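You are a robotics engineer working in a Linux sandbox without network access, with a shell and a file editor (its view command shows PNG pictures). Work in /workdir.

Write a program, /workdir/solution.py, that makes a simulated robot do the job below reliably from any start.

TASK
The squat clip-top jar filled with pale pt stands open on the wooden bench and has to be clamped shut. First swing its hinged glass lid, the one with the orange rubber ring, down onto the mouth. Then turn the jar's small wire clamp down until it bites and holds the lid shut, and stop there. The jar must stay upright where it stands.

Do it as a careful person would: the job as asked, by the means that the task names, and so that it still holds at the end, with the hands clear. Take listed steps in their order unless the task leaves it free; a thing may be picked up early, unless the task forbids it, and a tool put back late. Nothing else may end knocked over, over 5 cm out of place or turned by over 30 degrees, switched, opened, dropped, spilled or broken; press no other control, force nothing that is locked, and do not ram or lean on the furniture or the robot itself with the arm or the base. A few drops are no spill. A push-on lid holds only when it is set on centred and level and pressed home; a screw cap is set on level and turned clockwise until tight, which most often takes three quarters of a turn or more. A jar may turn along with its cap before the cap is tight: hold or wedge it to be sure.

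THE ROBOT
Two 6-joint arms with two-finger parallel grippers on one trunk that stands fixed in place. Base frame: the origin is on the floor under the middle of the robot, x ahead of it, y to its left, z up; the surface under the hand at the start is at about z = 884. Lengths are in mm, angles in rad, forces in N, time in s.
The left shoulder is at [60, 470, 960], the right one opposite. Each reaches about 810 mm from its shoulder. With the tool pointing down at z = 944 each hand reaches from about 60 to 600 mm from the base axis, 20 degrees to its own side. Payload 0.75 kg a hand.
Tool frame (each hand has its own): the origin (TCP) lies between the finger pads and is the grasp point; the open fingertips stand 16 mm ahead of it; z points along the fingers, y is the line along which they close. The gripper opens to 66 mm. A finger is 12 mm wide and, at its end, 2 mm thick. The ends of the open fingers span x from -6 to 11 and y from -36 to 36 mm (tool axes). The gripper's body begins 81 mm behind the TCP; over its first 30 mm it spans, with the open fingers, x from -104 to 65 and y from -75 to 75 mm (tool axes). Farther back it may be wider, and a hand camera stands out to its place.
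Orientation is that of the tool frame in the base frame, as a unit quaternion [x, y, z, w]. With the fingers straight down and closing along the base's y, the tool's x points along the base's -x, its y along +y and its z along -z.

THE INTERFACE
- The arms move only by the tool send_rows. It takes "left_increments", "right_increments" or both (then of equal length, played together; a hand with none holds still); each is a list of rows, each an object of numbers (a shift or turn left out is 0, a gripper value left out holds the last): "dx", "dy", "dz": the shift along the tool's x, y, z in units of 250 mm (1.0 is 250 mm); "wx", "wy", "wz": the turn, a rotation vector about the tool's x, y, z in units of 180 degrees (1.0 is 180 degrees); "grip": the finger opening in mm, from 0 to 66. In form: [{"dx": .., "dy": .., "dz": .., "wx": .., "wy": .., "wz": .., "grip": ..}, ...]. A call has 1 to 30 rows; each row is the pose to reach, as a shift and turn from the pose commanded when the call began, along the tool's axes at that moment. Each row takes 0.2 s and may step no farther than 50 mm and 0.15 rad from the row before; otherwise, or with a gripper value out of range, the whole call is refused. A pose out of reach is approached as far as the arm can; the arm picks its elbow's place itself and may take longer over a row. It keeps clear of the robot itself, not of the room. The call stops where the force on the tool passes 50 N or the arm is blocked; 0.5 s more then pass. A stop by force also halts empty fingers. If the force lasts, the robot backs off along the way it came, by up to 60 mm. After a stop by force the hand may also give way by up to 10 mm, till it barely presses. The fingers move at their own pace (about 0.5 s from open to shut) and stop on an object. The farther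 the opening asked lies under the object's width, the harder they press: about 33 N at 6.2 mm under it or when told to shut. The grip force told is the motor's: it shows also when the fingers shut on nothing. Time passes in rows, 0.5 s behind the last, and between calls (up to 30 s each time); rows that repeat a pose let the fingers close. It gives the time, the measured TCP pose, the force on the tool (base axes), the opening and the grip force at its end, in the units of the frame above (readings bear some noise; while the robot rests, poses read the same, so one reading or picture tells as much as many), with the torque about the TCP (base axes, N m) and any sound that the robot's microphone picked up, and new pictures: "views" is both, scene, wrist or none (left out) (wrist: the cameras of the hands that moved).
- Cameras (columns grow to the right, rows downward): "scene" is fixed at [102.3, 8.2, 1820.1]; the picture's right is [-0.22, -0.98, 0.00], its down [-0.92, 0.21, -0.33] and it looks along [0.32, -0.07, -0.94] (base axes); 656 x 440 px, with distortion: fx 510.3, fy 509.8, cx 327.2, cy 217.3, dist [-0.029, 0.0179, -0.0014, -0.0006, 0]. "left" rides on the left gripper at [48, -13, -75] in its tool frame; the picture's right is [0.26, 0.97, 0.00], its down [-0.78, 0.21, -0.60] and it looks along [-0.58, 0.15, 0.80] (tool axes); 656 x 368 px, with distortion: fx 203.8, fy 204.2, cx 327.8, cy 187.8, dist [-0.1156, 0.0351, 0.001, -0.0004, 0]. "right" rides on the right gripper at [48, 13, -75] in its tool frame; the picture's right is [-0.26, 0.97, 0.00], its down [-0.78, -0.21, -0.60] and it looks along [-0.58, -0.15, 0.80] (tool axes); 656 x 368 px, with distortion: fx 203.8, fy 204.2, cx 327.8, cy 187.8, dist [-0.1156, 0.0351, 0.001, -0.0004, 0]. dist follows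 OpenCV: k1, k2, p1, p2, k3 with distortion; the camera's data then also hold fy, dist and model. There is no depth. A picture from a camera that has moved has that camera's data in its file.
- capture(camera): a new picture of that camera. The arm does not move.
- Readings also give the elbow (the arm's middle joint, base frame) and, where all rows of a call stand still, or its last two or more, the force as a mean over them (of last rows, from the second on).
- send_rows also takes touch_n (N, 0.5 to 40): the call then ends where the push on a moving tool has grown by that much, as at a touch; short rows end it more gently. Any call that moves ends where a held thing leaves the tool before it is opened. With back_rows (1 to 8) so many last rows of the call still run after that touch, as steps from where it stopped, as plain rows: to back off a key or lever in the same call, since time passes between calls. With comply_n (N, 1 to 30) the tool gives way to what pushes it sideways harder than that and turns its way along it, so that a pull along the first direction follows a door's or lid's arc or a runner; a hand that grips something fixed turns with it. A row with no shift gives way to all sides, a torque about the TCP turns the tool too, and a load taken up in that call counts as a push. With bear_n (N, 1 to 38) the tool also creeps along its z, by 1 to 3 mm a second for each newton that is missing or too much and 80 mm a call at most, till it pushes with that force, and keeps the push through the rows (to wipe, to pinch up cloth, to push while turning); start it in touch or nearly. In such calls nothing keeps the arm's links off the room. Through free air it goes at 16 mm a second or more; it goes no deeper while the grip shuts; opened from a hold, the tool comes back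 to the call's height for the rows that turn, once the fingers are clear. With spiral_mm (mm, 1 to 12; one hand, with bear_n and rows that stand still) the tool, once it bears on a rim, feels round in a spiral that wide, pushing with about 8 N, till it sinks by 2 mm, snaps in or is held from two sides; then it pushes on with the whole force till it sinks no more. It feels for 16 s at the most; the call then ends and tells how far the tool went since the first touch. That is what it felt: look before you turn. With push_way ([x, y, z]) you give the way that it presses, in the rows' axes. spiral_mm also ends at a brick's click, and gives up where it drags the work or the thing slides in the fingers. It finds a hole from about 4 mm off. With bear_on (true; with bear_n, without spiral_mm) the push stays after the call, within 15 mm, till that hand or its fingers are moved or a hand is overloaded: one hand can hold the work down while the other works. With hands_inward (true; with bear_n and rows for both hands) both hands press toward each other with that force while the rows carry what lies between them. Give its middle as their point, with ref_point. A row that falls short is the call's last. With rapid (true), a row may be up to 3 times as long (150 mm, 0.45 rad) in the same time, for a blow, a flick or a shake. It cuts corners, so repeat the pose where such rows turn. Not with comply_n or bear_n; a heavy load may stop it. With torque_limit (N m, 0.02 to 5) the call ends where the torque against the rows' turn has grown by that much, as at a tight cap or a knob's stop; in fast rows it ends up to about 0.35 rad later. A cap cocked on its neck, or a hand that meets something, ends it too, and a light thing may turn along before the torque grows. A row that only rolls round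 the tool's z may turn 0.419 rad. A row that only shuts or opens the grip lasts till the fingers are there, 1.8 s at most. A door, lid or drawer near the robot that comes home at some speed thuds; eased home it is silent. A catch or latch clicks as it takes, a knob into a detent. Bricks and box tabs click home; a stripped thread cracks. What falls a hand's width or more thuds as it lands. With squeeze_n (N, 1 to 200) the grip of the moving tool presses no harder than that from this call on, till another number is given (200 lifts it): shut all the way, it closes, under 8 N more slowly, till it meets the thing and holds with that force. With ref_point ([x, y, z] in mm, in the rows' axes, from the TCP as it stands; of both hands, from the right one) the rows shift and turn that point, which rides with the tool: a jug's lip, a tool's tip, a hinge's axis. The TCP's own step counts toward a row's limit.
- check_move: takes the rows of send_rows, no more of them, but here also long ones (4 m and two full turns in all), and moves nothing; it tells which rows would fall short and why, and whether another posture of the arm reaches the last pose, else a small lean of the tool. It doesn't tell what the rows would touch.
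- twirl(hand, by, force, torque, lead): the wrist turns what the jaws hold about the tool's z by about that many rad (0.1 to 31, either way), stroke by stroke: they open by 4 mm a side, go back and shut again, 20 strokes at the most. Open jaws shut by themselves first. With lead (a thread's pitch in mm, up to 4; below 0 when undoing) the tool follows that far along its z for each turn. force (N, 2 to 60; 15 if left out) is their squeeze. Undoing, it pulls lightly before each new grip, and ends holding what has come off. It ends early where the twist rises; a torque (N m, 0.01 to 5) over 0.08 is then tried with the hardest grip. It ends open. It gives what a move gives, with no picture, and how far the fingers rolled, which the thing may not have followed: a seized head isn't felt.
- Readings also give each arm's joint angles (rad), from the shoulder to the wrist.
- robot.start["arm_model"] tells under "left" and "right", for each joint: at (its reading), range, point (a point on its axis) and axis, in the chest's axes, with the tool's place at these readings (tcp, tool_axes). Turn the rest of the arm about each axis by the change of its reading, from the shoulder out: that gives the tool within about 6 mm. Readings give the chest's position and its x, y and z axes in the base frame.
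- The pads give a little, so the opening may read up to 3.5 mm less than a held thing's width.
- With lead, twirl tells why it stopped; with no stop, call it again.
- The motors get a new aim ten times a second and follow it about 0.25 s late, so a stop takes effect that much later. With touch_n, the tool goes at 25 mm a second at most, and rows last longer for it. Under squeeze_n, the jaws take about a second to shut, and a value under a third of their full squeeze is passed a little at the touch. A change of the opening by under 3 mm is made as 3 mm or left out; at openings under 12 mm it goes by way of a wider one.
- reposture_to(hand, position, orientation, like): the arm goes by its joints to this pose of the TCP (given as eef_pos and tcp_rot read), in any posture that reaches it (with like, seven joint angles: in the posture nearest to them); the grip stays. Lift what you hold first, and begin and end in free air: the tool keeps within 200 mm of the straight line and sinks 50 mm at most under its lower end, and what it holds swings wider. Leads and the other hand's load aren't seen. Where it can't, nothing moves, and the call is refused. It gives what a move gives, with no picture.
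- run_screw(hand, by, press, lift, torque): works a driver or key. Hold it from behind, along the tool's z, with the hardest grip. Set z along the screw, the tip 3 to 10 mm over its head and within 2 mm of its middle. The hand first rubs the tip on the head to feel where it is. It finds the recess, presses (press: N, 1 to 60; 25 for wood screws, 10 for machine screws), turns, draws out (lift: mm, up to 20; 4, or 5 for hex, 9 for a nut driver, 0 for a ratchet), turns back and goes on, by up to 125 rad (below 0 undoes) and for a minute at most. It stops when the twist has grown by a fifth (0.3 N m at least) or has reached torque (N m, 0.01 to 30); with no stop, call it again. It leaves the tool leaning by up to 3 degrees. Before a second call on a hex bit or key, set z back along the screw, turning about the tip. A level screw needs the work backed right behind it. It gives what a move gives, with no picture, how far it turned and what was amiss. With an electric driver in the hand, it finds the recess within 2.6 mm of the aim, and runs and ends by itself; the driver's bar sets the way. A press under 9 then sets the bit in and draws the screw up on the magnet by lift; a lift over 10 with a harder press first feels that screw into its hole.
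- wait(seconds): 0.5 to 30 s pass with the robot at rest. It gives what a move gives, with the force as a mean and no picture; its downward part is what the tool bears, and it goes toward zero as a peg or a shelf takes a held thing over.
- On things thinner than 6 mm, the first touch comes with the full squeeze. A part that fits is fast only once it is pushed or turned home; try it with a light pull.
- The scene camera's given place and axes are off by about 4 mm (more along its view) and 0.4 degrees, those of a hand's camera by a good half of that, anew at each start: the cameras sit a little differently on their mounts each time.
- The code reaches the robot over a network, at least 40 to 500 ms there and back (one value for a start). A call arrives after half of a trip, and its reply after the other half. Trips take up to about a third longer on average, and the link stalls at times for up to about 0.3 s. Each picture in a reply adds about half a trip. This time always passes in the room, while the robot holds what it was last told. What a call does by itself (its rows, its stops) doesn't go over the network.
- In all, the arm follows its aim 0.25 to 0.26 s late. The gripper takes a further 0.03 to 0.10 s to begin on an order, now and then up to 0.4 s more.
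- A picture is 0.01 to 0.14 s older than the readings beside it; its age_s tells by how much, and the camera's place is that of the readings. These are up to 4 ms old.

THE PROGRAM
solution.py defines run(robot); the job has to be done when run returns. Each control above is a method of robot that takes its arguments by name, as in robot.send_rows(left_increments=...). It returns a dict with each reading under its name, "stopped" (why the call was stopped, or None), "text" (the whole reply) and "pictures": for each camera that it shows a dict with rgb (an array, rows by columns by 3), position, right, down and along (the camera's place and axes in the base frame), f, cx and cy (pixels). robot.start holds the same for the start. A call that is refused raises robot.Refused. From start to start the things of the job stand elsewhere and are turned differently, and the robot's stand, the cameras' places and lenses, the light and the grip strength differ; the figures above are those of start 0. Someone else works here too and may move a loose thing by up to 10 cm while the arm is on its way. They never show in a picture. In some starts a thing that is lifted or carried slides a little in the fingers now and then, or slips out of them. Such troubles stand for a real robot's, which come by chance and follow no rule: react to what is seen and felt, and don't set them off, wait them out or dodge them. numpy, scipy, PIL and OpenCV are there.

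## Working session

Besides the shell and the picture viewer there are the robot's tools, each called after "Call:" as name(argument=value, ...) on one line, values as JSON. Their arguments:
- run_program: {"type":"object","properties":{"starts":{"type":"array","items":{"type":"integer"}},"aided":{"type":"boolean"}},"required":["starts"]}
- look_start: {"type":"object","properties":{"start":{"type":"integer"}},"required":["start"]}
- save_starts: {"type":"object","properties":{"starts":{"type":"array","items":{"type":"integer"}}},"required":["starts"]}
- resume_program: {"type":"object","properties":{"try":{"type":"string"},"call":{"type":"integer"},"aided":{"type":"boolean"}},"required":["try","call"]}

Start 0 reads:
t: 0.0
left_eef_pos: [277.4, 86.7, 1161.3]
left_tcp_rot: [0.0, 1.0, 0.005, -0.004]
left_ft_force: [-1.9, 1.5, -2.7]
left_torque: [0.01, -0.02, -0.02]
left_finger_gap: 66.0
left_gripper_force: 0.1
left_joint angles: [1.054, 0.478, 0.0, 0.522, 0.002, 2.155, 1.054]
left_elbow: [154.1, 303.8, 1199.2]
right_eef_pos: [306.2, -178.7, 1161.9]
right_tcp_rot: [0.0, 1.0, -0.005, -0.004]
right_ft_force: [0.3, -0.7, 0.4]
right_torque: [-0.04, 0.01, 0.01]
right_finger_gap: 66.0
right_gripper_force: 0.0
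right_joint angles: [0.869, 0.162, 0.0, 1.014, 0.002, 1.979, 0.869]
right_elbow: [128.9, -388.1, 1246.0]
chest position: [0.1, 0.1, 959.9]
chest axes: [[1.0, -0.0003, 0.0], [0.0003, 1.0, 0.0], [0.0, 0.0, 1.0]]
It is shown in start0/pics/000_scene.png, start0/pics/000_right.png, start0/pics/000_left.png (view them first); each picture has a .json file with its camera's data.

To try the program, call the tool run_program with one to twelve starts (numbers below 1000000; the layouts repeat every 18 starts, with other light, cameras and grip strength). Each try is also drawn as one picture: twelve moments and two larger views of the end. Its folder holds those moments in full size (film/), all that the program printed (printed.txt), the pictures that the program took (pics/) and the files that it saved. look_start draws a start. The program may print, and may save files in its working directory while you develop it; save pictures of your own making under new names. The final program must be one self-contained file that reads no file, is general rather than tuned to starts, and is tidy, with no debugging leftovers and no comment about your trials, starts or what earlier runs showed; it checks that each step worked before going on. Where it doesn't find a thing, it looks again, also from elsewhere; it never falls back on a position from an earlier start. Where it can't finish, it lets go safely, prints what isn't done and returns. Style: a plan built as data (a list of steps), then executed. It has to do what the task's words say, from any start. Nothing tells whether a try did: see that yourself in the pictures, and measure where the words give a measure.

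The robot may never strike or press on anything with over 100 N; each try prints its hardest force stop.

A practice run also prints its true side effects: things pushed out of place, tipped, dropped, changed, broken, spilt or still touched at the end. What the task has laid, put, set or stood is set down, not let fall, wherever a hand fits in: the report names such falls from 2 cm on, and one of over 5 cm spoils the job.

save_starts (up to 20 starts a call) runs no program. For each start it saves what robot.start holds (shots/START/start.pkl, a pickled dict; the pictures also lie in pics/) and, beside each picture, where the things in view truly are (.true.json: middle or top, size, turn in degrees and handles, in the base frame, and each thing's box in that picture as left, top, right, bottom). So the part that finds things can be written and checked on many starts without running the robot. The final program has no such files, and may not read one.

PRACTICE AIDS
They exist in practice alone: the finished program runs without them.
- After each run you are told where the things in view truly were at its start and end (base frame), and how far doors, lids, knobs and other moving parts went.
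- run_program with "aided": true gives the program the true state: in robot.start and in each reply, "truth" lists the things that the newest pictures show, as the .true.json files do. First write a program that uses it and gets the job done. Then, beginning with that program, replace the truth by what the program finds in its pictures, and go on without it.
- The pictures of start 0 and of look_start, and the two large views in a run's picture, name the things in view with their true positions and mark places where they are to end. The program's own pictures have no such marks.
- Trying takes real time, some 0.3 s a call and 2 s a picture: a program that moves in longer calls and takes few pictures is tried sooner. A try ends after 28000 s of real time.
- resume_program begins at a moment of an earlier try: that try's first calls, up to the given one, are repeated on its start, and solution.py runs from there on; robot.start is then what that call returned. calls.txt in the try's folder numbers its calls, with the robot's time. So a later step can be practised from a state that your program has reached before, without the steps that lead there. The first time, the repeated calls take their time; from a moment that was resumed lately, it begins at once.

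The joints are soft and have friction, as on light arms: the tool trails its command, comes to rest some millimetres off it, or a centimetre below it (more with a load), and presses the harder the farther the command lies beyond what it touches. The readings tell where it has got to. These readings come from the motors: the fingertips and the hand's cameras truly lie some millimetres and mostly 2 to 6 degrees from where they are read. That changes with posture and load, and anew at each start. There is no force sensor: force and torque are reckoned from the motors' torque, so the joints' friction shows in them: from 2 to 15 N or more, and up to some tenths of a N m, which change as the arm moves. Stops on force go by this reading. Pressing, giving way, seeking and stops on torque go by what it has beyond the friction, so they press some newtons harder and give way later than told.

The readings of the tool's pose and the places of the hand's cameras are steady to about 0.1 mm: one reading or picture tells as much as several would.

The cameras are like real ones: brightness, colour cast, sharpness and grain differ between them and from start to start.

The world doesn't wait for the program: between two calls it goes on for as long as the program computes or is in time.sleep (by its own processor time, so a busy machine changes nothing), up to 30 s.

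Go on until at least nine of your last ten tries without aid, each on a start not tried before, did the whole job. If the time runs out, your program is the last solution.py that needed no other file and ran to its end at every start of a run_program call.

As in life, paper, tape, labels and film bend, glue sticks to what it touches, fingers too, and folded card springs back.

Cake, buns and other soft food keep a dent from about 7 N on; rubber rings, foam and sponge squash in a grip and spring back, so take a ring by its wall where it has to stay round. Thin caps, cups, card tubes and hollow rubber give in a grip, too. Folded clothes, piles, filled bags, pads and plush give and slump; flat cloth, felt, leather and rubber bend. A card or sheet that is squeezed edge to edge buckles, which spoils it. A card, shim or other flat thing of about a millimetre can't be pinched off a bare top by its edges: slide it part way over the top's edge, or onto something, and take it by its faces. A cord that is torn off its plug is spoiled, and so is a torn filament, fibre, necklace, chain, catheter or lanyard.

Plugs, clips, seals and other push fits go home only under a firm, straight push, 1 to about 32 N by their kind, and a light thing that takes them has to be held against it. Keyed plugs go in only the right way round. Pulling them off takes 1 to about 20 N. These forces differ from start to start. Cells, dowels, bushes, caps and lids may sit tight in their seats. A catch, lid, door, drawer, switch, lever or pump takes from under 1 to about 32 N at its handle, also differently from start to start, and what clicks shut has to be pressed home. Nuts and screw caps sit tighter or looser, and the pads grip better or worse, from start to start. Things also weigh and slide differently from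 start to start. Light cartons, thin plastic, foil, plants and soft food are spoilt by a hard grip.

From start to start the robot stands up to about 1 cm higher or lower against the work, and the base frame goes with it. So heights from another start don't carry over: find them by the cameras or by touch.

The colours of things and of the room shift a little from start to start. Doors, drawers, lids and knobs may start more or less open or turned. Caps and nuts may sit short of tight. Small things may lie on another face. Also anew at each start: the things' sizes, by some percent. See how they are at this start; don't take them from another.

```bash
cd /workdir; ls -laR . | head -50; cat start0/pics/*.json; nproc; python3 -c "import cv2, scipy; print(cv2.__version__, scipy.__version__)"; pip list 2>/dev/null
```

```text
.:
total 16
drwxr-xr-x  4 agent agent 4096 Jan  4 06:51 .
drwxr-xr-x 22 root  root  4096 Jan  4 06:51 ..
drwxr-xr-x  2 agent agent 4096 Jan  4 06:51 pics
drwxr-xr-x  3 agent agent 4096 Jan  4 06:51 start0

./pics:
total 8
drwxr-xr-x 2 agent agent 4096 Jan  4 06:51 .
drwxr-xr-x 4 agent agent 4096 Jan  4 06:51 ..

./start0:
total 12
drwxr-xr-x 3 agent agent 4096 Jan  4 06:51 .
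drwxr-xr-x 4 agent agent 4096 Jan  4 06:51 ..
drwxr-xr-x 2 agent agent 4096 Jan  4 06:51 pics

./start0/pics:
total 1112
drwxr-xr-x 2 agent agent   4096 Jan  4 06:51 .
drwxr-xr-x 3 agent agent   4096 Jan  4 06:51 ..
-rw-r--r-- 1 agent agent    270 Jan  1  1970 000_left.json
-rw-r--r-- 1 agent agent 334848 Jan  1  1970 000_left.png
-rw-r--r-- 1 agent agent    275 Jan  1  1970 000_right.json
-rw-r--r-- 1 agent agent 325504 Jan  1  1970 000_right.png
-rw-r--r-- 1 agent agent    272 Jan  1  1970 000_scene.json
-rw-r--r-- 1 agent agent 453677 Jan  1  1970 000_scene.png
{"position": [231.2, 73.4, 1235.8], "right": [-0.2565, 0.9665, 0.0111], "down": [0.78, 0.2001, 0.593], "along": [0.5709, 0.1608, -0.8051], "f": 203.8, "cx": 327.8, "cy": 187.8, "fy": 204.2, "dist": [-0.1156, 0.0351, 0.001, -0.0004, 0], "model": "radial", "age_s": 0.042}{"position": [259.0, -164.9, 1235.7], "right": [0.2555, 0.9668, -0.0139], "down": [0.7813, -0.1979, 0.5919], "along": [0.5695, -0.162, -0.806], "f": 203.8, "cx": 327.8, "cy": 187.8, "fy": 204.2, "dist": [-0.1156, 0.0351, 0.001, -0.0004, 0], "model": "radial", "age_s": 0.041}{"position": [102.3, 8.2, 1820.1], "right": [-0.2178, -0.976, 0.0], "down": [-0.9203, 0.2053, -0.3329], "along": [0.3249, -0.0725, -0.943], "f": 510.3, "cx": 327.2, "cy": 217.3, "fy": 509.8, "dist": [-0.029, 0.0179, -0.0014, -0.0006, 0], "model": "radial", "age_s": 0.021}2
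4.12.0 1.16.1
```

View /workdir/start0/pics/000_scene.png

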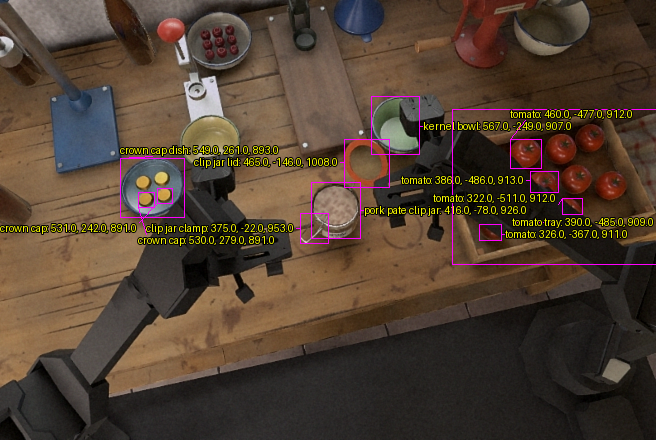

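View /workdir/start0/pics/000_right.png

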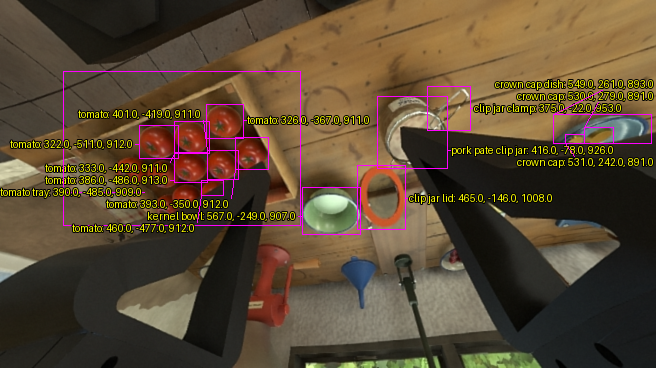

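View /workdir/start0/pics/000_left.png

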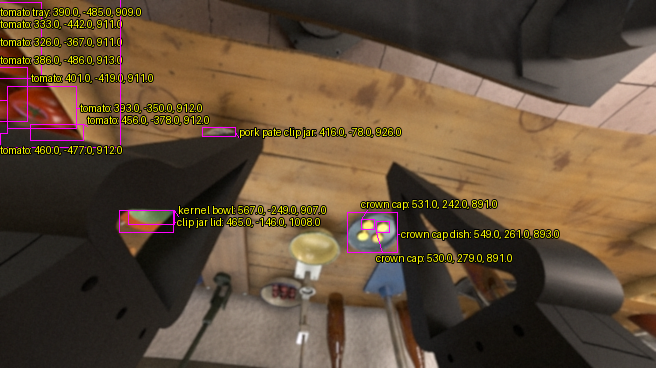

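Call:
save_starts(starts=[0,1,2,3,4,5,6,7,8,9,10,11,12,13,14,15,16,17])

```text
shots/0: start.pkl, pics/000_scene.true.json, pics/000_right.true.json, pics/000_left.true.json
shots/1: start.pkl, pics/000_scene.true.json, pics/000_right.true.json, pics/000_left.true.json
shots/2: start.pkl, pics/000_scene.true.json, pics/000_right.true.json, pics/000_left.true.json
shots/3: start.pkl, pics/000_scene.true.json, pics/000_right.true.json, pics/000_left.true.json
shots/4: start.pkl, pics/000_scene.true.json, pics/000_right.true.json, pics/000_left.true.json
shots/5: start.pkl, pics/000_scene.true.json, pics/000_right.true.json, pics/000_left.true.json
shots/6: start.pkl, pics/000_scene.true.json, pics/000_right.true.json, pics/000_left.true.json
shots/7: start.pkl, pics/000_scene.true.json, pics/000_right.true.json, pics/000_left.true.json
shots/8: start.pkl, pics/000_scene.true.json, pics/000_right.true.json, pics/000_left.true.json
shots/9: start.pkl, pics/000_scene.true.json, pics/000_right.true.json, pics/000_left.true.json
shots/10: start.pkl, pics/000_scene.true.json, pics/000_right.true.json, pics/000_left.true.json
shots/11: start.pkl, pics/000_scene.true.json, pics/000_right.true.json, pics/000_left.true.json
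shots/12: start.pkl, pics/000_scene.true.json, pics/000_right.true.json, pics/000_left.true.json
shots/13: start.pkl, pics/000_scene.true.json, pics/000_right.true.json, pics/000_left.true.json
shots/14: start.pkl, pics/000_scene.true.json, pics/000_right.true.json, pics/000_left.true.json
shots/15: start.pkl, pics/000_scene.true.json, pics/000_right.true.json, pics/000_left.true.json
shots/16: start.pkl, pics/000_scene.true.json, pics/000_right.true.json, pics/000_left.true.json
shots/17: start.pkl, pics/000_scene.true.json, pics/000_right.true.json, pics/000_left.true.json
```

```bash
cd /workdir; cat shots/0/pics/000_scene.true.json; ls shots/0/pics; python3 -c "
import pickle,json
s=pickle.load(open('shots/0/start.pkl','rb'))
for k,v in s.items():
    if k=='pictures':
        for c,p in v.items(): print(c,{a:b for a,b in p.items() if a!='rgb'})
    else: print(k,v)
"
```

```text
{"time_s": 0.0, "things": [{"name": "clip jar lid", "centre": [465.0, -146.0, 1008.0], "handles": [[480.0, -166.0, 1043.0]], "moves": "turns", "axis": [0.81, 0.59, 0.0], "pivot": [445.0, -119.0, 971.0], "now": 125.0, "shut_open": [0.0, 125.0], "box": [344, 139, 389, 187]}, {"name": "clip jar clamp", "centre": [375.0, -22.0, 953.0], "handles": [[368.0, -12.0, 951.0]], "moves": "turns", "axis": [0.81, 0.59, 0.0], "pivot": [386.0, -38.0, 955.0], "now": 80.0, "shut_open": [0.0, 80.0], "box": [300, 213, 328, 243]}, {"name": "pork pate clip jar", "centre": [416.0, -78.0, 926.0], "size": [90.0, 90.0, 85.0], "yaw": -144.0, "tilt": 0, "foot_top_z": [884.0, 969.0], "box": [311, 182, 360, 238]}, {"name": "tomato", "centre": [393.0, -350.0, 912.0], "size": [54.0, 54.0, 47.0], "yaw": -96.0, "tilt": 0, "foot_top_z": [889.0, 936.0]}, {"name": "tomato", "centre": [326.0, -367.0, 911.0], "size": [51.0, 51.0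, 44.0], "yaw": -126.0, "tilt": 0, "foot_top_z": [889.0, 933.0], "box": [479, 224, 501, 240]}, {"name": "tomato", "centre": [456.0, -378.0, 912.0], "size": [54.0, 54.0, 47.0], "yaw": 12.0, "tilt": 0, "foot_top_z": [889.0, 936.0]}, {"name": "tomato", "centre": [401.0, -419.0, 911.0], "size": [52.0, 52.0, 45.0], "yaw": 172.0, "tilt": 0, "foot_top_z": [889.0, 934.0]}, {"name": "tomato", "centre": [333.0, -442.0, 911.0], "size": [51.0, 51.0, 45.0], "yaw": 5.0, "tilt": 0, "foot_top_z": [889.0, 934.0]}, {"name": "kernel bowl", "centre": [567.0, -249.0, 907.0], "size": [120.0, 117.0, 46.0], "yaw": -178.0, "tilt": 0, "foot_top_z": [884.0, 929.0], "box": [371, 96, 419, 154]}, {"name": "crown cap", "centre": [531.0, 242.0, 891.0], "size": [30.0, 32.0, 6.0], "yaw": -178.0, "tilt": 0, "foot_top_z": [888.0, 894.0], "box": [157, 188, 172, 203]}, {"name": "tomato", "centre": [386.0, -486.0, 913.0], "size": [54.0, 54.0, 47.0], "yaw": -56.0, "tilt": 0, "foot_top_z": [889.0, 936.0], "box": [530, 171, 558, 192]}, {"name": "tomato tray", "centre": [390.0, -485.0, 909.0], "size": [360.0, 230.0, 50.0], "yaw": -88.0, "tilt": 0, "foot_top_z": [884.0, 935.0], "box": [452, 109, 656, 264]}, {"name": "tomato", "centre": [322.0, -511.0, 912.0], "size": [54.0, 54.0, 46.0], "yaw": -174.0, "tilt": 0, "foot_top_z": [889.0, 936.0], "box": [562, 198, 582, 214]}, {"name": "crown cap", "centre": [530.0, 279.0, 891.0], "size": [30.0, 32.0, 6.0], "yaw": -178.0, "tilt": 0, "foot_top_z": [888.0, 894.0], "box": [138, 192, 154, 207]}, {"name": "tomato", "centre": [460.0, -477.0, 912.0], "size": [54.0, 54.0, 46.0], "yaw": 54.0, "tilt": 0, "foot_top_z": [889.0, 936.0], "box": [510, 139, 541, 168]}, {"name": "crown cap dish", "centre": [549.0, 261.0, 893.0], "size": [120.0, 117.0, 18.0], "yaw": -178.0, "tilt": 0, "foot_top_z":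 [884.0, 902.0], "box": [120, 158, 184, 217]}]}000_left.json
000_left.png
000_left.true.json
000_right.json
000_right.png
000_right.true.json
000_scene.json
000_scene.png
000_scene.true.json
stopped None
text t: 0.0
left_eef_pos: [277.4, 86.7, 1161.3]
left_tcp_rot: [0.0, 1.0, 0.005, -0.004]
left_ft_force: [-1.9, 1.5, -2.7]
left_torque: [0.01, -0.02, -0.02]
left_finger_gap: 66.0
left_gripper_force: 0.1
left_joint angles: [1.054, 0.478, 0.0, 0.522, 0.002, 2.155, 1.054]
left_elbow: [154.1, 303.8, 1199.2]
right_eef_pos: [306.2, -178.7, 1161.9]
right_tcp_rot: [0.0, 1.0, -0.005, -0.004]
right_ft_force: [0.3, -0.7, 0.4]
right_torque: [-0.04, 0.01, 0.01]
right_finger_gap: 66.0
right_gripper_force: 0.0
right_joint angles: [0.869, 0.162, 0.0, 1.014, 0.002, 1.979, 0.869]
right_elbow: [128.9, -388.1, 1246.0]
chest position: [0.1, 0.1, 959.9]
chest axes: [[1.0, -0.0003, 0.0], [0.0003, 1.0, 0.0], [0.0, 0.0, 1.0]]
t 0.0
left_eef_pos [277.4, 86.7, 1161.3]
left_tcp_rot [0.0, 1.0, 0.005, -0.004]
left_ft_force [-1.9, 1.5, -2.7]
left_torque [0.01, -0.02, -0.02]
left_finger_gap 66.0
left_gripper_force 0.1
left_joint angles [1.054, 0.478, 0.0, 0.522, 0.002, 2.155, 1.054]
left_elbow [154.1, 303.8, 1199.2]
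right_eef_pos [306.2, -178.7, 1161.9]
right_tcp_rot [0.0, 1.0, -0.005, -0.004]
right_ft_force [0.3, -0.7, 0.4]
right_torque [-0.04, 0.01, 0.01]
right_finger_gap 66.0
right_gripper_force 0.0
right_joint angles [0.869, 0.162, 0.0, 1.014, 0.002, 1.979, 0.869]
right_elbow [128.9, -388.1, 1246.0]
chest position [0.1, 0.1, 959.9]
chest axes [[1.0, -0.0003, 0.0], [0.0003, 1.0, 0.0], [0.0, 0.0, 1.0]]
scene {'position': array([ 102.3,    8.2, 1820.1]), 'right': array([-0.2178, -0.976 ,  0.    ]), 'down': array([-0.9203,  0.2053, -0.3329]), 'along': array([ 0.3249, -0.0725, -0.943 ]), 'f': 510.3, 'cx': 327.2, 'cy': 217.3, 'fy': 509.8, 'dist': array([-0.029 ,  0.0179, -0.0014, -0.0006,  0.    ]), 'model': 'radial', 'age_s': 0.021}
right {'position': array([ 259. , -164.9, 1235.7]), 'right': array([ 0.2555,  0.9668, -0.0139]), 'down': array([ 0.7813, -0.1979,  0.5919]), 'along': array([ 0.5695, -0.162 , -0.806 ]), 'f': 203.8, 'cx': 327.8, 'cy': 187.8, 'fy': 204.2, 'dist': array([-0.1156,  0.0351,  0.001 , -0.0004,  0.    ]), 'model': 'radial', 'age_s': 0.041}
left {'position': array([ 231.2,   73.4, 1235.8]), 'right': array([-0.2565,  0.9665,  0.0111]), 'down': array([0.78  , 0.2001, 0.593 ]), 'along': array([ 0.5709,  0.1608, -0.8051]), 'f': 203.8, 'cx': 327.8, 'cy': 187.8, 'fy': 204.2, 'dist': array([-0.1156,  0.0351,  0.001 , -0.0004,  0.    ]), 'model': 'radial', 'age_s': 0.042}
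arm_model {'left': {'at': [1.05366, 0.47805, 0.0, 0.52168, 0.00209, 2.15566, 1.05435], 'range': [[-3.05433, 3.05433], [-1.81514, 1.22173], [0.0, 0.0], [0.03491, 3.10669], [-3.05433, 3.05433], [-1.8326, 2.19911], [-3.05433, 3.05433]], 'point': [[60.0, 470.0, -48.0], [60.0, 470.0, 0.0], [60.0, 470.0, 0.0], [154.4, 304.1, 239.0], [237.6, 157.8, 347.1], [279.2, 84.7, 401.1], [278.3, 85.8, 296.4]], 'axis': [[0.0, 0.0, -1.0], [0.8692, 0.4945, 0.0], [0.0, 0.0, 0.0], [0.8692, 0.4945, 0.0], [-0.416, 0.7313, -0.5405], [0.8698, 0.4935, -0.0018], [0.0084, -0.0111, 0.9999]], 'slides': [False, False, False, False, False, False, False], 'tcp': [277.6, 86.9, 201.4], 'tool_axes': [[-1.0, -0.0005, 0.0076], [-0.0004, 0.9999, 0.0111], [-0.0076, 0.0111, -0.9999]]}, 'right': {'at': [0.869, 0.16232, 0.0, 1.01421, 0.00087, 1.97938, 0.8683], 'range': [[-3.05433, 3.05433], [-1.81514, 1.22173], [0.0, 0.0], [0.03491, 3.10669], [-3.05433, 3.05433], [-1.8326, 2.19911], [-3.05433, 3.05433]], 'point': [[60.0, -470.0, -48.1], [60.0, -470.0, 0.0], [60.0, -470.0, 0.0], [129.3, -388.1, 286.4], [248.5, -247.1, 363.2], [308.1, -176.6, 401.7], [307.1, -177.7, 296.9]], 'axis': [[0.0, 0.0, 1.0], [-0.7636, 0.6457, 0.0], [0.0, 0.0, 0.0], [-0.7636, 0.6457, 0.0], [0.5961, 0.705, 0.3841], [-0.7639, 0.6454, 0.0008], [-0.0099, -0.0104, -0.9999]], 'slides': [False, False, False, False, False, False, False], 'tcp': [306.2, -178.7, 201.9], 'tool_axes': [[-1.0, -0.0001, 0.0091], [-0.0002, 0.9999, -0.0104], [-0.0091, -0.0104, -0.9999]]}}
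```

```bash
cd /workdir; cat > tr.py <<'E'
import pickle,json,numpy as np,sys
def truth(i):
    d={}
    for c in ['scene','left','right']:
        for t in json.load(open(f'shots/{i}/pics/000_{c}.true.json'))['things']:
            if 'jar' in t['name']:
                d.setdefault(t['name'],t)
    return d
if __name__=='__main__':
  for i in range(18):
    d=truth(i)
    s=pickle.load(open(f'shots/{i}/start.pkl','rb'))
    j=[v for k,v in d.items() if 'size' in v]
    l=d['clip jar lid'];c=d.get('clip jar clamp')
    print(i,[(x['name'],x['centre'],x['size'],x['yaw'],x['foot_top_z']) for x in j])
    J=np.array(j[0]['centre']);J[2]=j[0]['foot_top_z'][1]
    a=np.radians(j[0]['yaw']-90);u=np.array([np.cos(a),np.sin(a),0]);v=np.array([-u[1],u[0],0])
    R=np.array([u,v,[0,0,1]])
    f=lambda p:np.round(R@(np.array(p)-J),1)
    print('   dir',round((np.degrees(a)+180)%360-180),'lid',f(l['pivot']),f(l['centre']),f(l['handles'][0]),l['now'],l['shut_open'])
    if c: print('   clamp',f(c['pivot']),f(c['centre']),f(c['handles'][0]),c['now'],c['shut_open'])
    print('   ',s['left_eef_pos'],s['right_eef_pos'],s['pictures']['scene']['position'])
E
python3 tr.py
python3 -c "
import pickle,numpy as np
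from PIL import Image
for k in range(2):
  W=Image.new('RGB',(656*3,440*3))
  for i in range(9):
    s=pickle.load(open(f'shots/{i+9*k}/start.pkl','rb'))
    W.paste(Image.fromarray(s['pictures']['scene']['rgb']),(656*(i%3),440*(i//3)))
  W.save(f'pics/all{k}.png')
"
```

```text
0 [('pork pate clip jar', [416.0, -78.0, 926.0], [90.0, 90.0, 85.0], -144.0, [884.0, 969.0])]
   dir 126 lid [-50.2   0.6   2. ] [-83.8   0.3  39. ] [-1.088e+02 -1.000e-01  7.400e+01] 125.0 [0.0, 125.0]
   clamp [ 50.    0.8 -14. ] [ 69.4   0.3 -16. ] [ 81.6   0.  -18. ] 80.0 [0.0, 80.0]
    [277.4, 86.7, 1161.3] [306.2, -178.7, 1161.9] [ 102.3    8.2 1820.1]
1 [('pork pate clip jar', [506.0, -40.0, 913.0], [90.0, 90.0, 85.0], 66.0, [871.0, 956.0])]
   dir -24 lid [-50.2  -0.4   2. ] [-84.2  -0.3  39. ] [-1.083e+02 -1.000e-01  7.500e+01] 125.0 [0.0, 125.0]
   clamp [ 50.6  -0.5 -14. ] [ 69.3  -0.9 -16. ] [ 82.3  -0.6 -18. ] 80.0 [0.0, 80.0]
    [277.8, 85.3, 1148.6] [265.7, -118.0, 1149.0] [ 388.9   81.9 1837. ]
2 [('pork pate clip jar', [434.0, -44.0, 929.0], [90.0, 90.0, 85.0], 104.0, [886.0, 971.0])]
   dir 14 lid [-50.4   0.2   2. ] [-84.4   0.4  39. ] [-108.2    0.2   75. ] 125.0 [0.0, 125.0]
   clamp [ 49.7   1.  -14. ] [ 69.1   0.3 -16. ] [ 81.5   0.3 -17. ] 80.0 [0.0, 80.0]
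    [268.5, 112.4, 1164.7] [257.7, -134.3, 1164.8] [ 175.2   90.5 1832.4]
3 [('pork pate clip jar', [450.0, -10.0, 930.0], [90.0, 90.0, 85.0], -172.0, [888.0, 973.0])]
   dir 98 lid [-50.5   0.    2. ] [-83.7   0.7  39. ] [-108.9    1.2   74. ] 125.0 [0.0, 125.0]
   clamp [ 49.4  -0.9 -14. ] [ 69.6  -0.7 -16. ] [ 81.6  -1.4 -18. ] 80.0 [0.0, 80.0]
    [255.4, 137.6, 1165.9] [300.6, -470.5, 1157.5] [ 521.7 -207.5 1865.7]
4 [('pork pate clip jar', [440.0, -5.0, 930.0], [90.0, 90.0, 85.0], 133.0, [887.0, 972.0])]
   dir 43 lid [-49.5  -0.3   2. ] [-83.5  -0.1  39. ] [-108.2   -0.2   75. ] 125.0 [0.0, 125.0]
   clamp [ 50.2  -0.4 -14. ] [ 70.    0.3 -16. ] [ 82.1   0.  -17. ] 80.0 [0.0, 80.0]
    [255.3, 137.2, 1165.9] [262.3, -124.2, 1165.3] [ 567.6  -61.  1788.2]
5 [('pork pate clip jar', [408.0, -210.0, 916.0], [90.0, 90.0, 85.0], -120.0, [874.0, 959.0])]
   dir 150 lid [-49.7   0.2   2. ] [-83.7  -1.   39. ] [-107.9   -1.1   75. ] 125.0 [0.0, 125.0]
   clamp [ 50.6   0.3 -14. ] [ 70.3   0.2 -16. ] [ 82.  -0. -18.] 80.0 [0.0, 80.0]
    [300.2, 469.6, 1156.9] [289.1, -303.5, 1152.7] [ 756.7 -235.4 1804.7]
6 [('pork pate clip jar', [497.0, -35.0, 926.0], [90.0, 90.0, 85.0], -131.0, [883.0, 968.0])]
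   dir 139 lid [-49.6   0.6   2. ] [-84.3   0.9  39. ] [-108.4    1.2   75. ] 125.0 [0.0, 125.0]
   clamp [ 50.3   0.  -14. ] [ 69.4  -0.6 -16. ] [ 82.2  -0.1 -18. ] 80.0 [0.0, 80.0]
    [279.0, 82.5, 1160.9] [303.3, -183.4, 1161.8] [ 329.2  -84.  1835.4]
7 [('pork pate clip jar', [451.0, 17.0, 927.0], [90.0, 90.0, 85.0], 54.0, [885.0, 970.0])]
   dir -36 lid [-49.4  -0.    2. ] [-83.8  -0.3  39. ] [-108.2   -0.8   74. ] 125.0 [0.0, 125.0]
   clamp [ 50.2   0.6 -14. ] [ 69.6   1.1 -16. ] [ 81.8   1.4 -18. ] 80.0 [0.0, 80.0]
    [257.9, 133.7, 1163.1] [271.1, -104.1, 1162.6] [ 583.2  136.1 1782.9]
8 [('pork pate clip jar', [564.0, 86.0, 916.0], [90.0, 90.0, 85.0], 119.0, [873.0, 958.0])]
   dir 29 lid [-50.1   0.3   2. ] [-83.2   0.4  40. ] [-108.3    0.6   75. ] 125.0 [0.0, 125.0]
   clamp [ 50.1  -0.3 -14. ] [ 69.4  -0.7 -15. ] [ 81.9  -0.8 -17. ] 80.0 [0.0, 80.0]
    [257.5, 133.4, 1151.8] [280.3, -78.2, 1151.4] [ 510.7   50.9 1844.7]
9 [('pork pate clip jar', [378.0, 96.0, 923.0], [90.0, 90.0, 85.0], 111.0, [881.0, 966.0])]
   dir 21 lid [-49.4  -0.3   2. ] [-83.9  -1.   39. ] [-107.3   -0.6   75. ] 125.0 [0.0, 125.0]
   clamp [ 50.3  -0.  -14. ] [ 69.6   0.  -16. ] [ 82.6   0.4 -18. ] 80.0 [0.0, 80.0]
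    [308.3, 283.8, 1160.2] [300.6, -469.9, 1157.8] [ 857.5  163.5 1643.8]
10 [('pork pate clip jar', [406.0, 15.0, 930.0], [90.0, 90.0, 85.0], 52.0, [887.0, 972.0])]
   dir -38 lid [-50.6  -0.2   2. ] [-84.2  -1.1  39. ] [-108.4   -0.9   75. ] 125.0 [0.0, 125.0]
   clamp [ 49.8  -0.4 -14. ] [ 69.2   0.8 -16. ] [ 81.2   0.  -18. ] 80.0 [0.0, 80.0]
    [274.9, 94.7, 1164.7] [269.3, -108.8, 1165.6] [ 399.4 -143.5 1817.2]
11 [('pork pate clip jar', [427.0, -4.0, 931.0], [90.0, 90.0, 85.0], -124.0, [888.0, 973.0])]
   dir 146 lid [-51.    0.6   2. ] [-84.9   0.7  39. ] [-108.7    0.2   75. ] 125.0 [0.0, 125.0]
   clamp [ 49.6  -0.3 -14. ] [ 69.1  -0.5 -16. ] [ 80.7   0.2 -17. ] 80.0 [0.0, 80.0]
    [268.8, 109.8, 1166.5] [273.9, -96.8, 1166.4] [ 213.1  -54.8 1844. ]
12 [('pork pate clip jar', [409.0, -159.0, 928.0], [90.0, 90.0, 85.0], 95.0, [885.0, 970.0])]
   dir 5 lid [-50.2   0.4   2. ] [-84.3   0.3  40. ] [-108.4    0.4   75. ] 125.0 [0.0, 125.0]
   clamp [ 50.2  -0.4 -14. ] [ 69.3  -0.  -15. ] [ 82.3  -0.2 -17. ] 80.0 [0.0, 80.0]
    [300.4, 470.5, 1160.4] [295.9, -295.7, 1164.3] [  70.2  137.6 1928.2]
13 [('pork pate clip jar', [486.0, -34.0, 921.0], [90.0, 90.0, 85.0], -3.0, [878.0, 963.0])]
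   dir -93 lid [-50.1   0.4   2. ] [-84.1  -0.4  39. ] [-108.1   -0.7   75. ] 125.0 [0.0, 125.0]
   clamp [ 50.    0.6 -14. ] [ 69.1   0.6 -16. ] [ 82.1   0.3 -18. ] 80.0 [0.0, 80.0]
    [269.1, 109.2, 1156.7] [298.6, -191.7, 1156.2] [ 323.4  -86.9 1813.2]
14 [('pork pate clip jar', [444.0, 85.0, 926.0], [90.0, 90.0, 85.0], -66.0, [883.0, 968.0])]
   dir -156 lid [-49.2   0.    2. ] [-83.3  -0.1  40. ] [-107.4   -0.3   75. ] 125.0 [0.0, 125.0]
   clamp [ 50.2  -0.4 -14. ] [ 69.9  -0.5 -16. ] [ 81.9  -0.4 -17. ] 80.0 [0.0, 80.0]
    [300.0, 188.1, 1182.9] [300.6, -469.8, 1157.4] [ 200.2    9.4 1914. ]
15 [('pork pate clip jar', [442.0, 3.0, 916.0], [90.0, 90.0, 85.0], -104.0, [874.0, 959.0])]
   dir 166 lid [-49.5   0.    2. ] [-83.7   0.8  39. ] [-108.4    0.8   74. ] 125.0 [0.0, 125.0]
   clamp [ 50.4   0.2 -14. ] [ 70.1  -0.  -16. ] [ 82.5  -0.1 -18. ] 80.0 [0.0, 80.0]
    [271.8, 102.5, 1151.1] [263.7, -121.1, 1152.2] [ 165.    24.1 1820.3]
16 [('pork pate clip jar', [416.0, -57.0, 915.0], [90.0, 90.0, 85.0], 132.0, [872.0, 957.0])]
   dir 42 lid [-49.6   0.2   2. ] [-84.3   0.5  40. ] [-108.4    0.7   75. ] 125.0 [0.0, 125.0]
   clamp [ 50.2   0.5 -14. ] [ 69.3   0.8 -16. ] [ 81.4   0.7 -17. ] 80.0 [0.0, 80.0]
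    [270.8, 105.5, 1151.0] [258.4, -132.2, 1150.8] [ 258.    56.5 1822.1]
17 [('pork pate clip jar', [536.0, 26.0, 925.0], [90.0, 90.0, 85.0], 158.0, [882.0, 967.0])]
   dir 68 lid [-49.8   0.4   2. ] [-83.4   0.8  40. ] [-108.1    0.6   75. ] 125.0 [0.0, 125.0]
   clamp [ 50.7  -0.  -14. ] [ 70.    0.2 -15. ] [ 82.1  -0.3 -17. ] 80.0 [0.0, 80.0]
    [258.7, 131.9, 1161.1] [272.4, -635.5, 1155.4] [ 850.4  323.2 1602.6]
```

View /workdir/pics/all0.png

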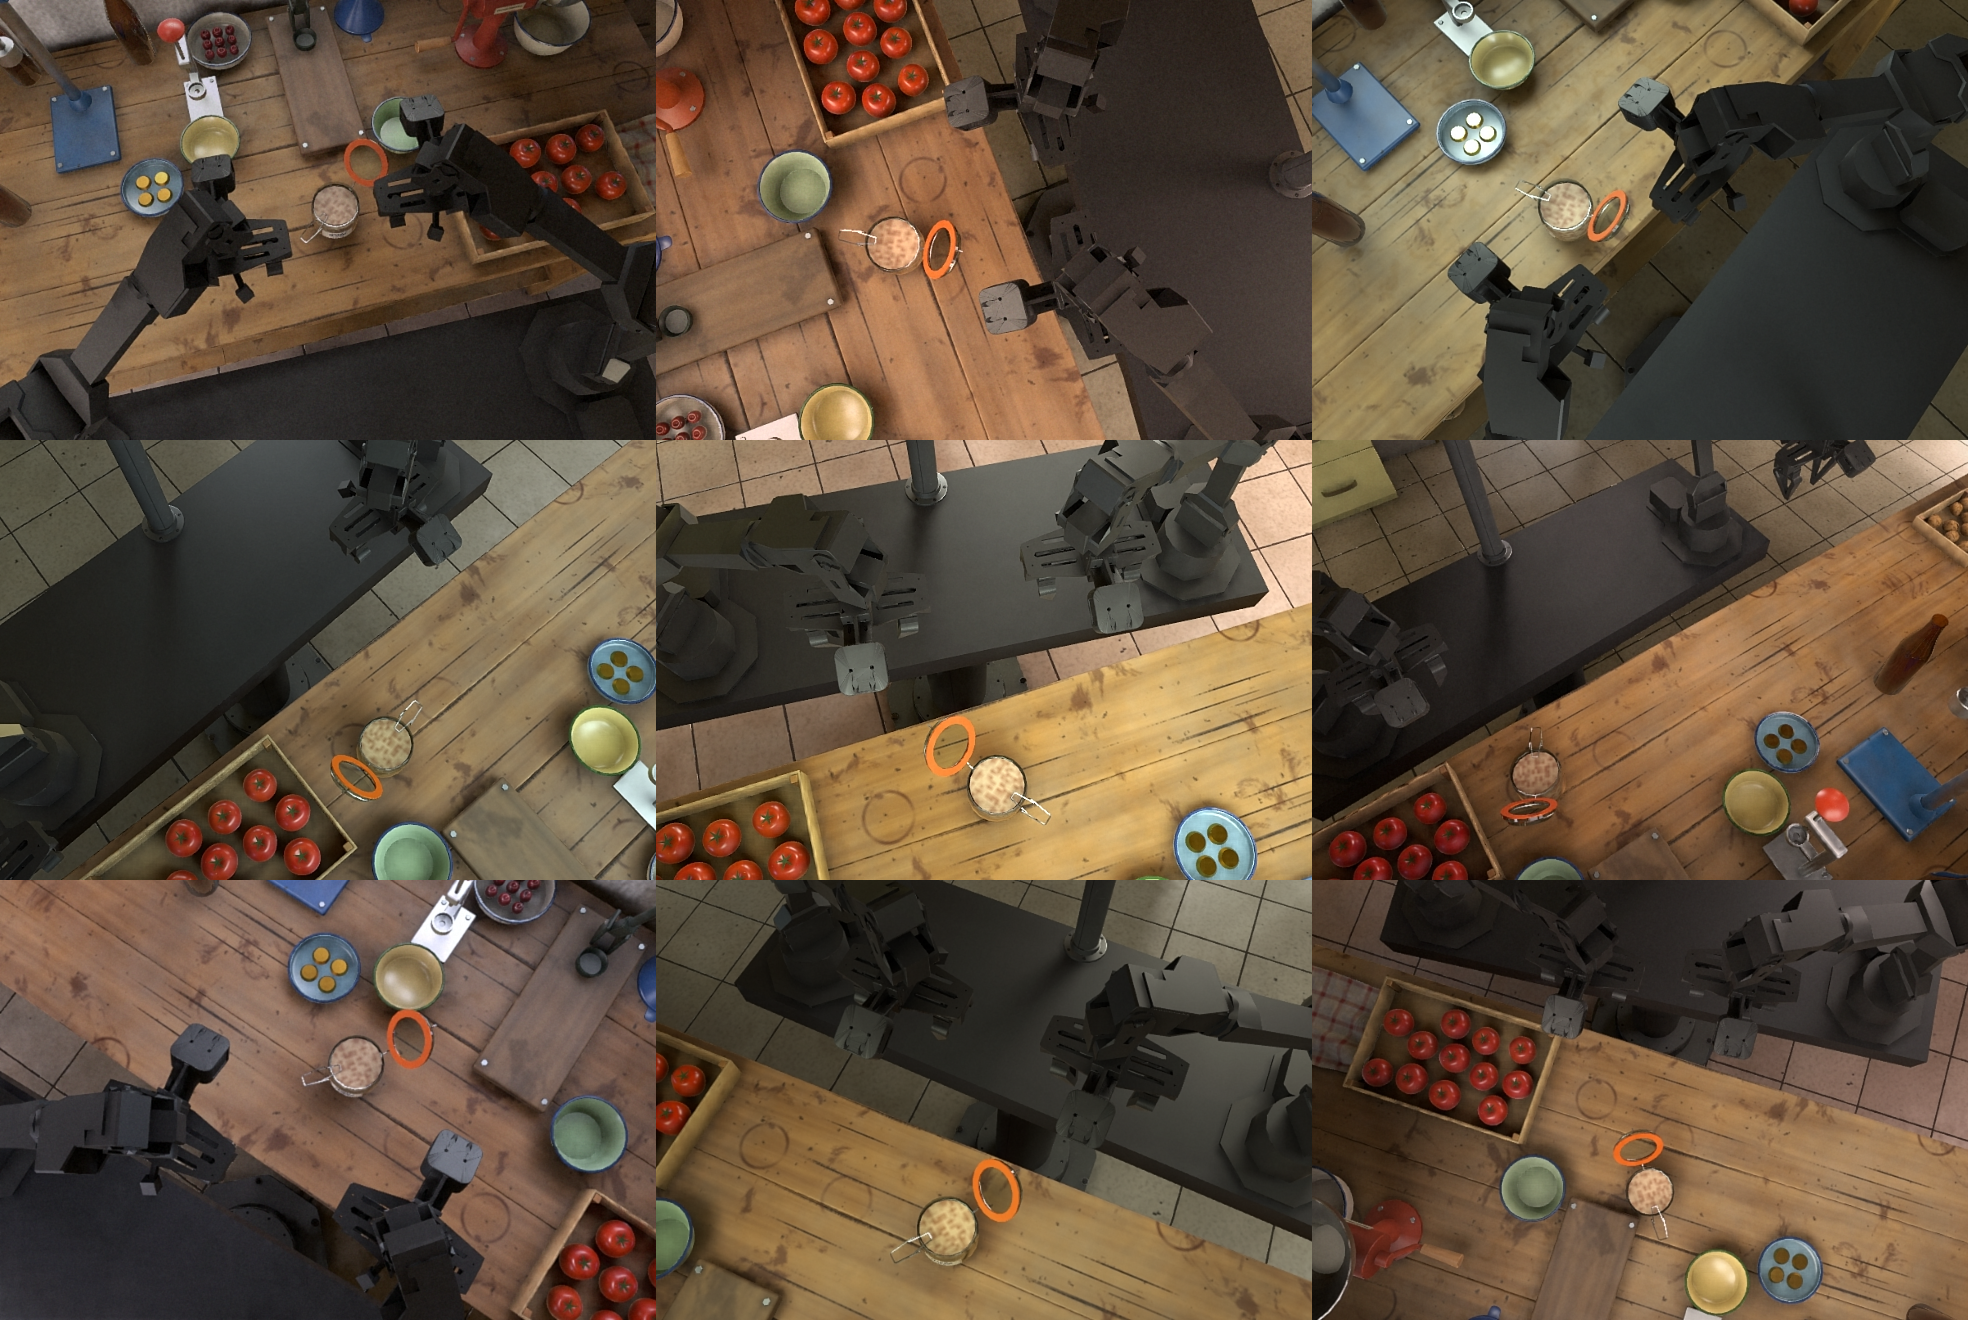

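View /workdir/pics/all1.png

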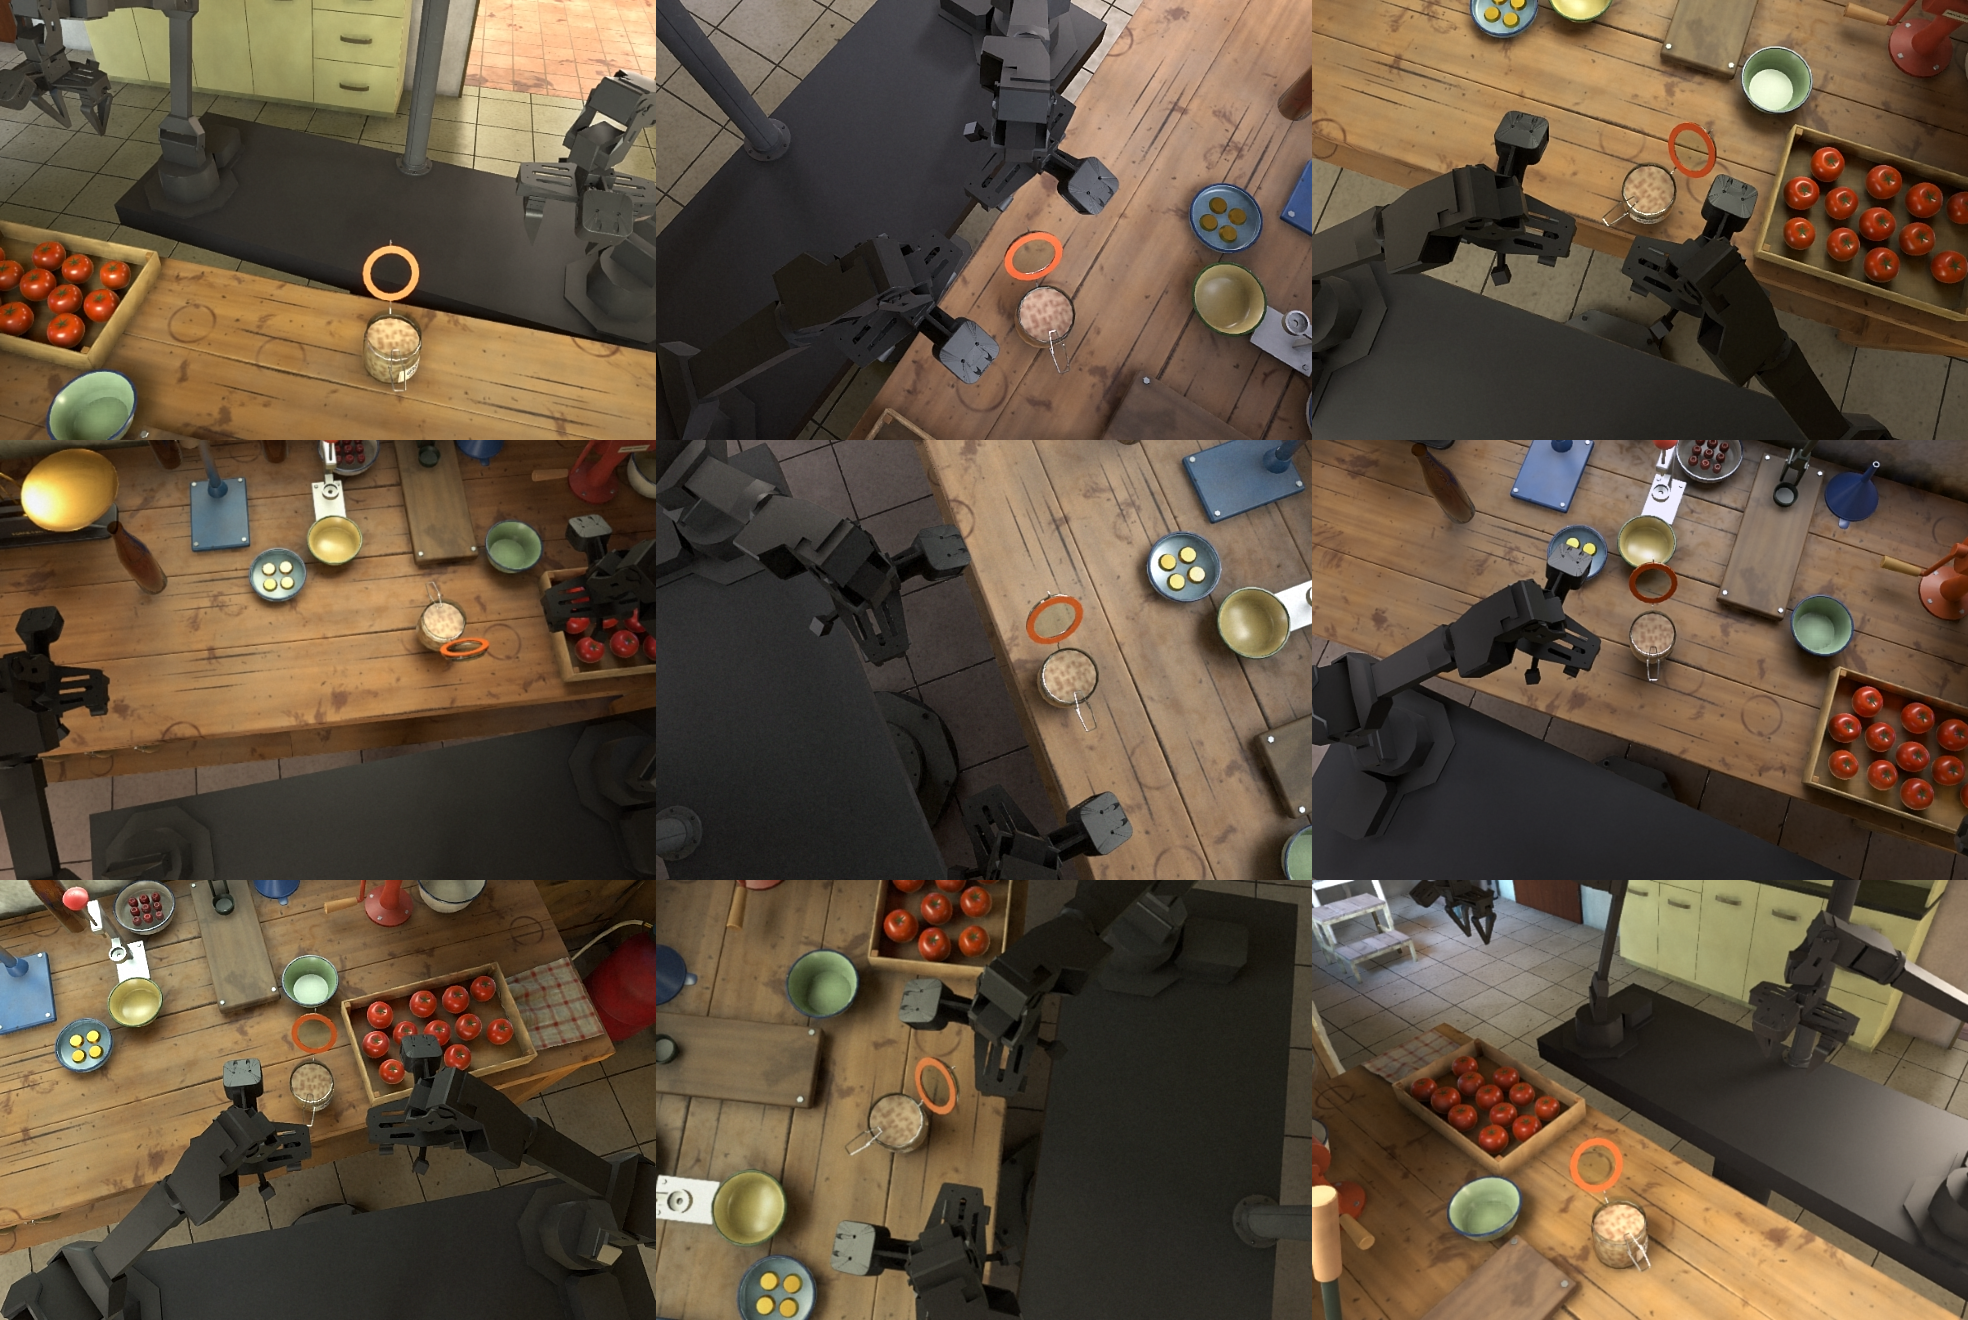

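```bash
cd /workdir; cat > base.py <<'E'
import numpy as np, pickle
from scipy.spatial.transform import Rotation as Rot
from PIL import Image
def unit(v):
    v=np.asarray(v,float); return v/np.linalg.norm(v)
def frame(z,x):
    z=unit(z); x=np.asarray(x,float); x=unit(x-z*(x@z)); return np.column_stack([x,np.cross(z,x),z])
class Arm:
    def __init__(s,robot,side):
        s.robot=robot; s.side=side; s.read(robot.start); s.cp=s.p.copy(); s.cR=s.R.copy()
    def read(s,r):
        s.r=r
        s.p=np.array(r[s.side+'_eef_pos']); s.R=Rot.from_quat(r[s.side+'_tcp_rot']).as_matrix()
        s.f=np.array(r[s.side+'_ft_force']); s.q=np.array(r[s.side+'_joint angles'])
    def rows(s,poses,grip=None):
        out=[]
        for p,R in poses:
            d=s.cR.T@(p-s.cp)/250; w=Rot.from_matrix(s.cR.T@R).as_rotvec()/np.pi
            row=dict(zip(['dx','dy','dz','wx','wy','wz'],map(float,[*d,*w])))
            if grip is not None: row['grip']=grip
            out.append(row)
        return out
    def send(s,poses,grip=None,**kw):
        for i in range(0,len(poses),30):
            ch=poses[i:i+30]
            r=s.robot.send_rows(**{s.side+'_increments':s.rows(ch,grip)},**kw)
            s.cp,s.cR=np.array(ch[-1][0]),ch[-1][1]; s.read(r)
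            print(s.side,'cmd',s.cp.round(1),'err',(s.p-s.cp).round(1),np.degrees(Rot.from_matrix(s.R@s.cR.T).as_rotvec()).round(1),'f',s.f,'q',s.q,r['stopped'])
            if r['stopped']: print(r['text']);break
        return r
    def line(s,p,R=None,step=35,rs=.13):
        R=s.cR if R is None else R; p=np.asarray(p,float)
        w=Rot.from_matrix(s.cR.T@R).as_rotvec()
        n=int(max(1,np.ceil(np.linalg.norm(p-s.cp)/step),np.ceil(np.linalg.norm(w)/rs)))
        return [(s.cp+(p-s.cp)*k/n,s.cR@Rot.from_rotvec(w*k/n).as_matrix()) for k in range(1,n+1)]
    def go(s,p,R=None,step=35,grip=None,**kw):
        return s.send(s.line(p,R,step),grip,**kw)
def jar_truth(r):
    d={t['name']:t for t in (r['truth']['things'] if isinstance(r['truth'],dict) else r['truth'])}
    return d
def jar_frame(r):
    j=jar_truth(r)['pork pate clip jar']
    J=np.array(j['centre']);J[2]=j['foot_top_z'][1]
    a=np.radians(j['yaw']-90);u=np.array([np.cos(a),np.sin(a),0]);v=np.array([-u[1],u[0],0])
    return J,u,v
Z=np.array([0,0,1.])
E
cat base.py > solution.py; cat >> solution.py <<'E'
def run(robot):
    print(robot.start['truth'])
    J,u,v=jar_frame(robot.start)
    L=Arm(robot,'left');Rr=Arm(robot,'right')
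    Rr.go([300,-450,1200])
    log=[]
    def snap():
        r=robot.capture(camera='left'); log.append(r); print(r['text'])
        print([t for t in r['truth'] if 'jar' in t['name']])
    L.go(J+u*80+Z*100,frame(-Z,u)); snap()
    L.go(J+u*80+Z*25,frame(-Z,u)); snap()
    L.go(J+u*80+Z*25,frame(-Z,u),grip=0); snap()
    log.append(robot.capture(camera='scene'))
    L.go(J+u*110+Z*25,frame(-Z,u),grip=66)
    L.go(J+u*110-Z*45,frame(-Z-.4*u,u)); snap()
    L.go(J+u*80+Z*100,frame(-Z,u))
    L.go(J+u*50-v*70+Z*100,frame(-Z,-v))
    L.go(J+u*60-v*55-Z*10,frame(-Z,-v)); snap()
    L.go(J+u*70-v*45-Z*30,frame(-Z+.6*v,-v)); snap()
    L.go(J+u*0-v*100+Z*50,frame(-Z+.6*v,-v)); snap()
    r=L.go(J-u*70-v*75+Z*30,frame(-Z+.6*v,-v)); snap()
    print(r['text'])
    pickle.dump(log,open('log.pkl','wb'))
E
```

```text
(no output)
```

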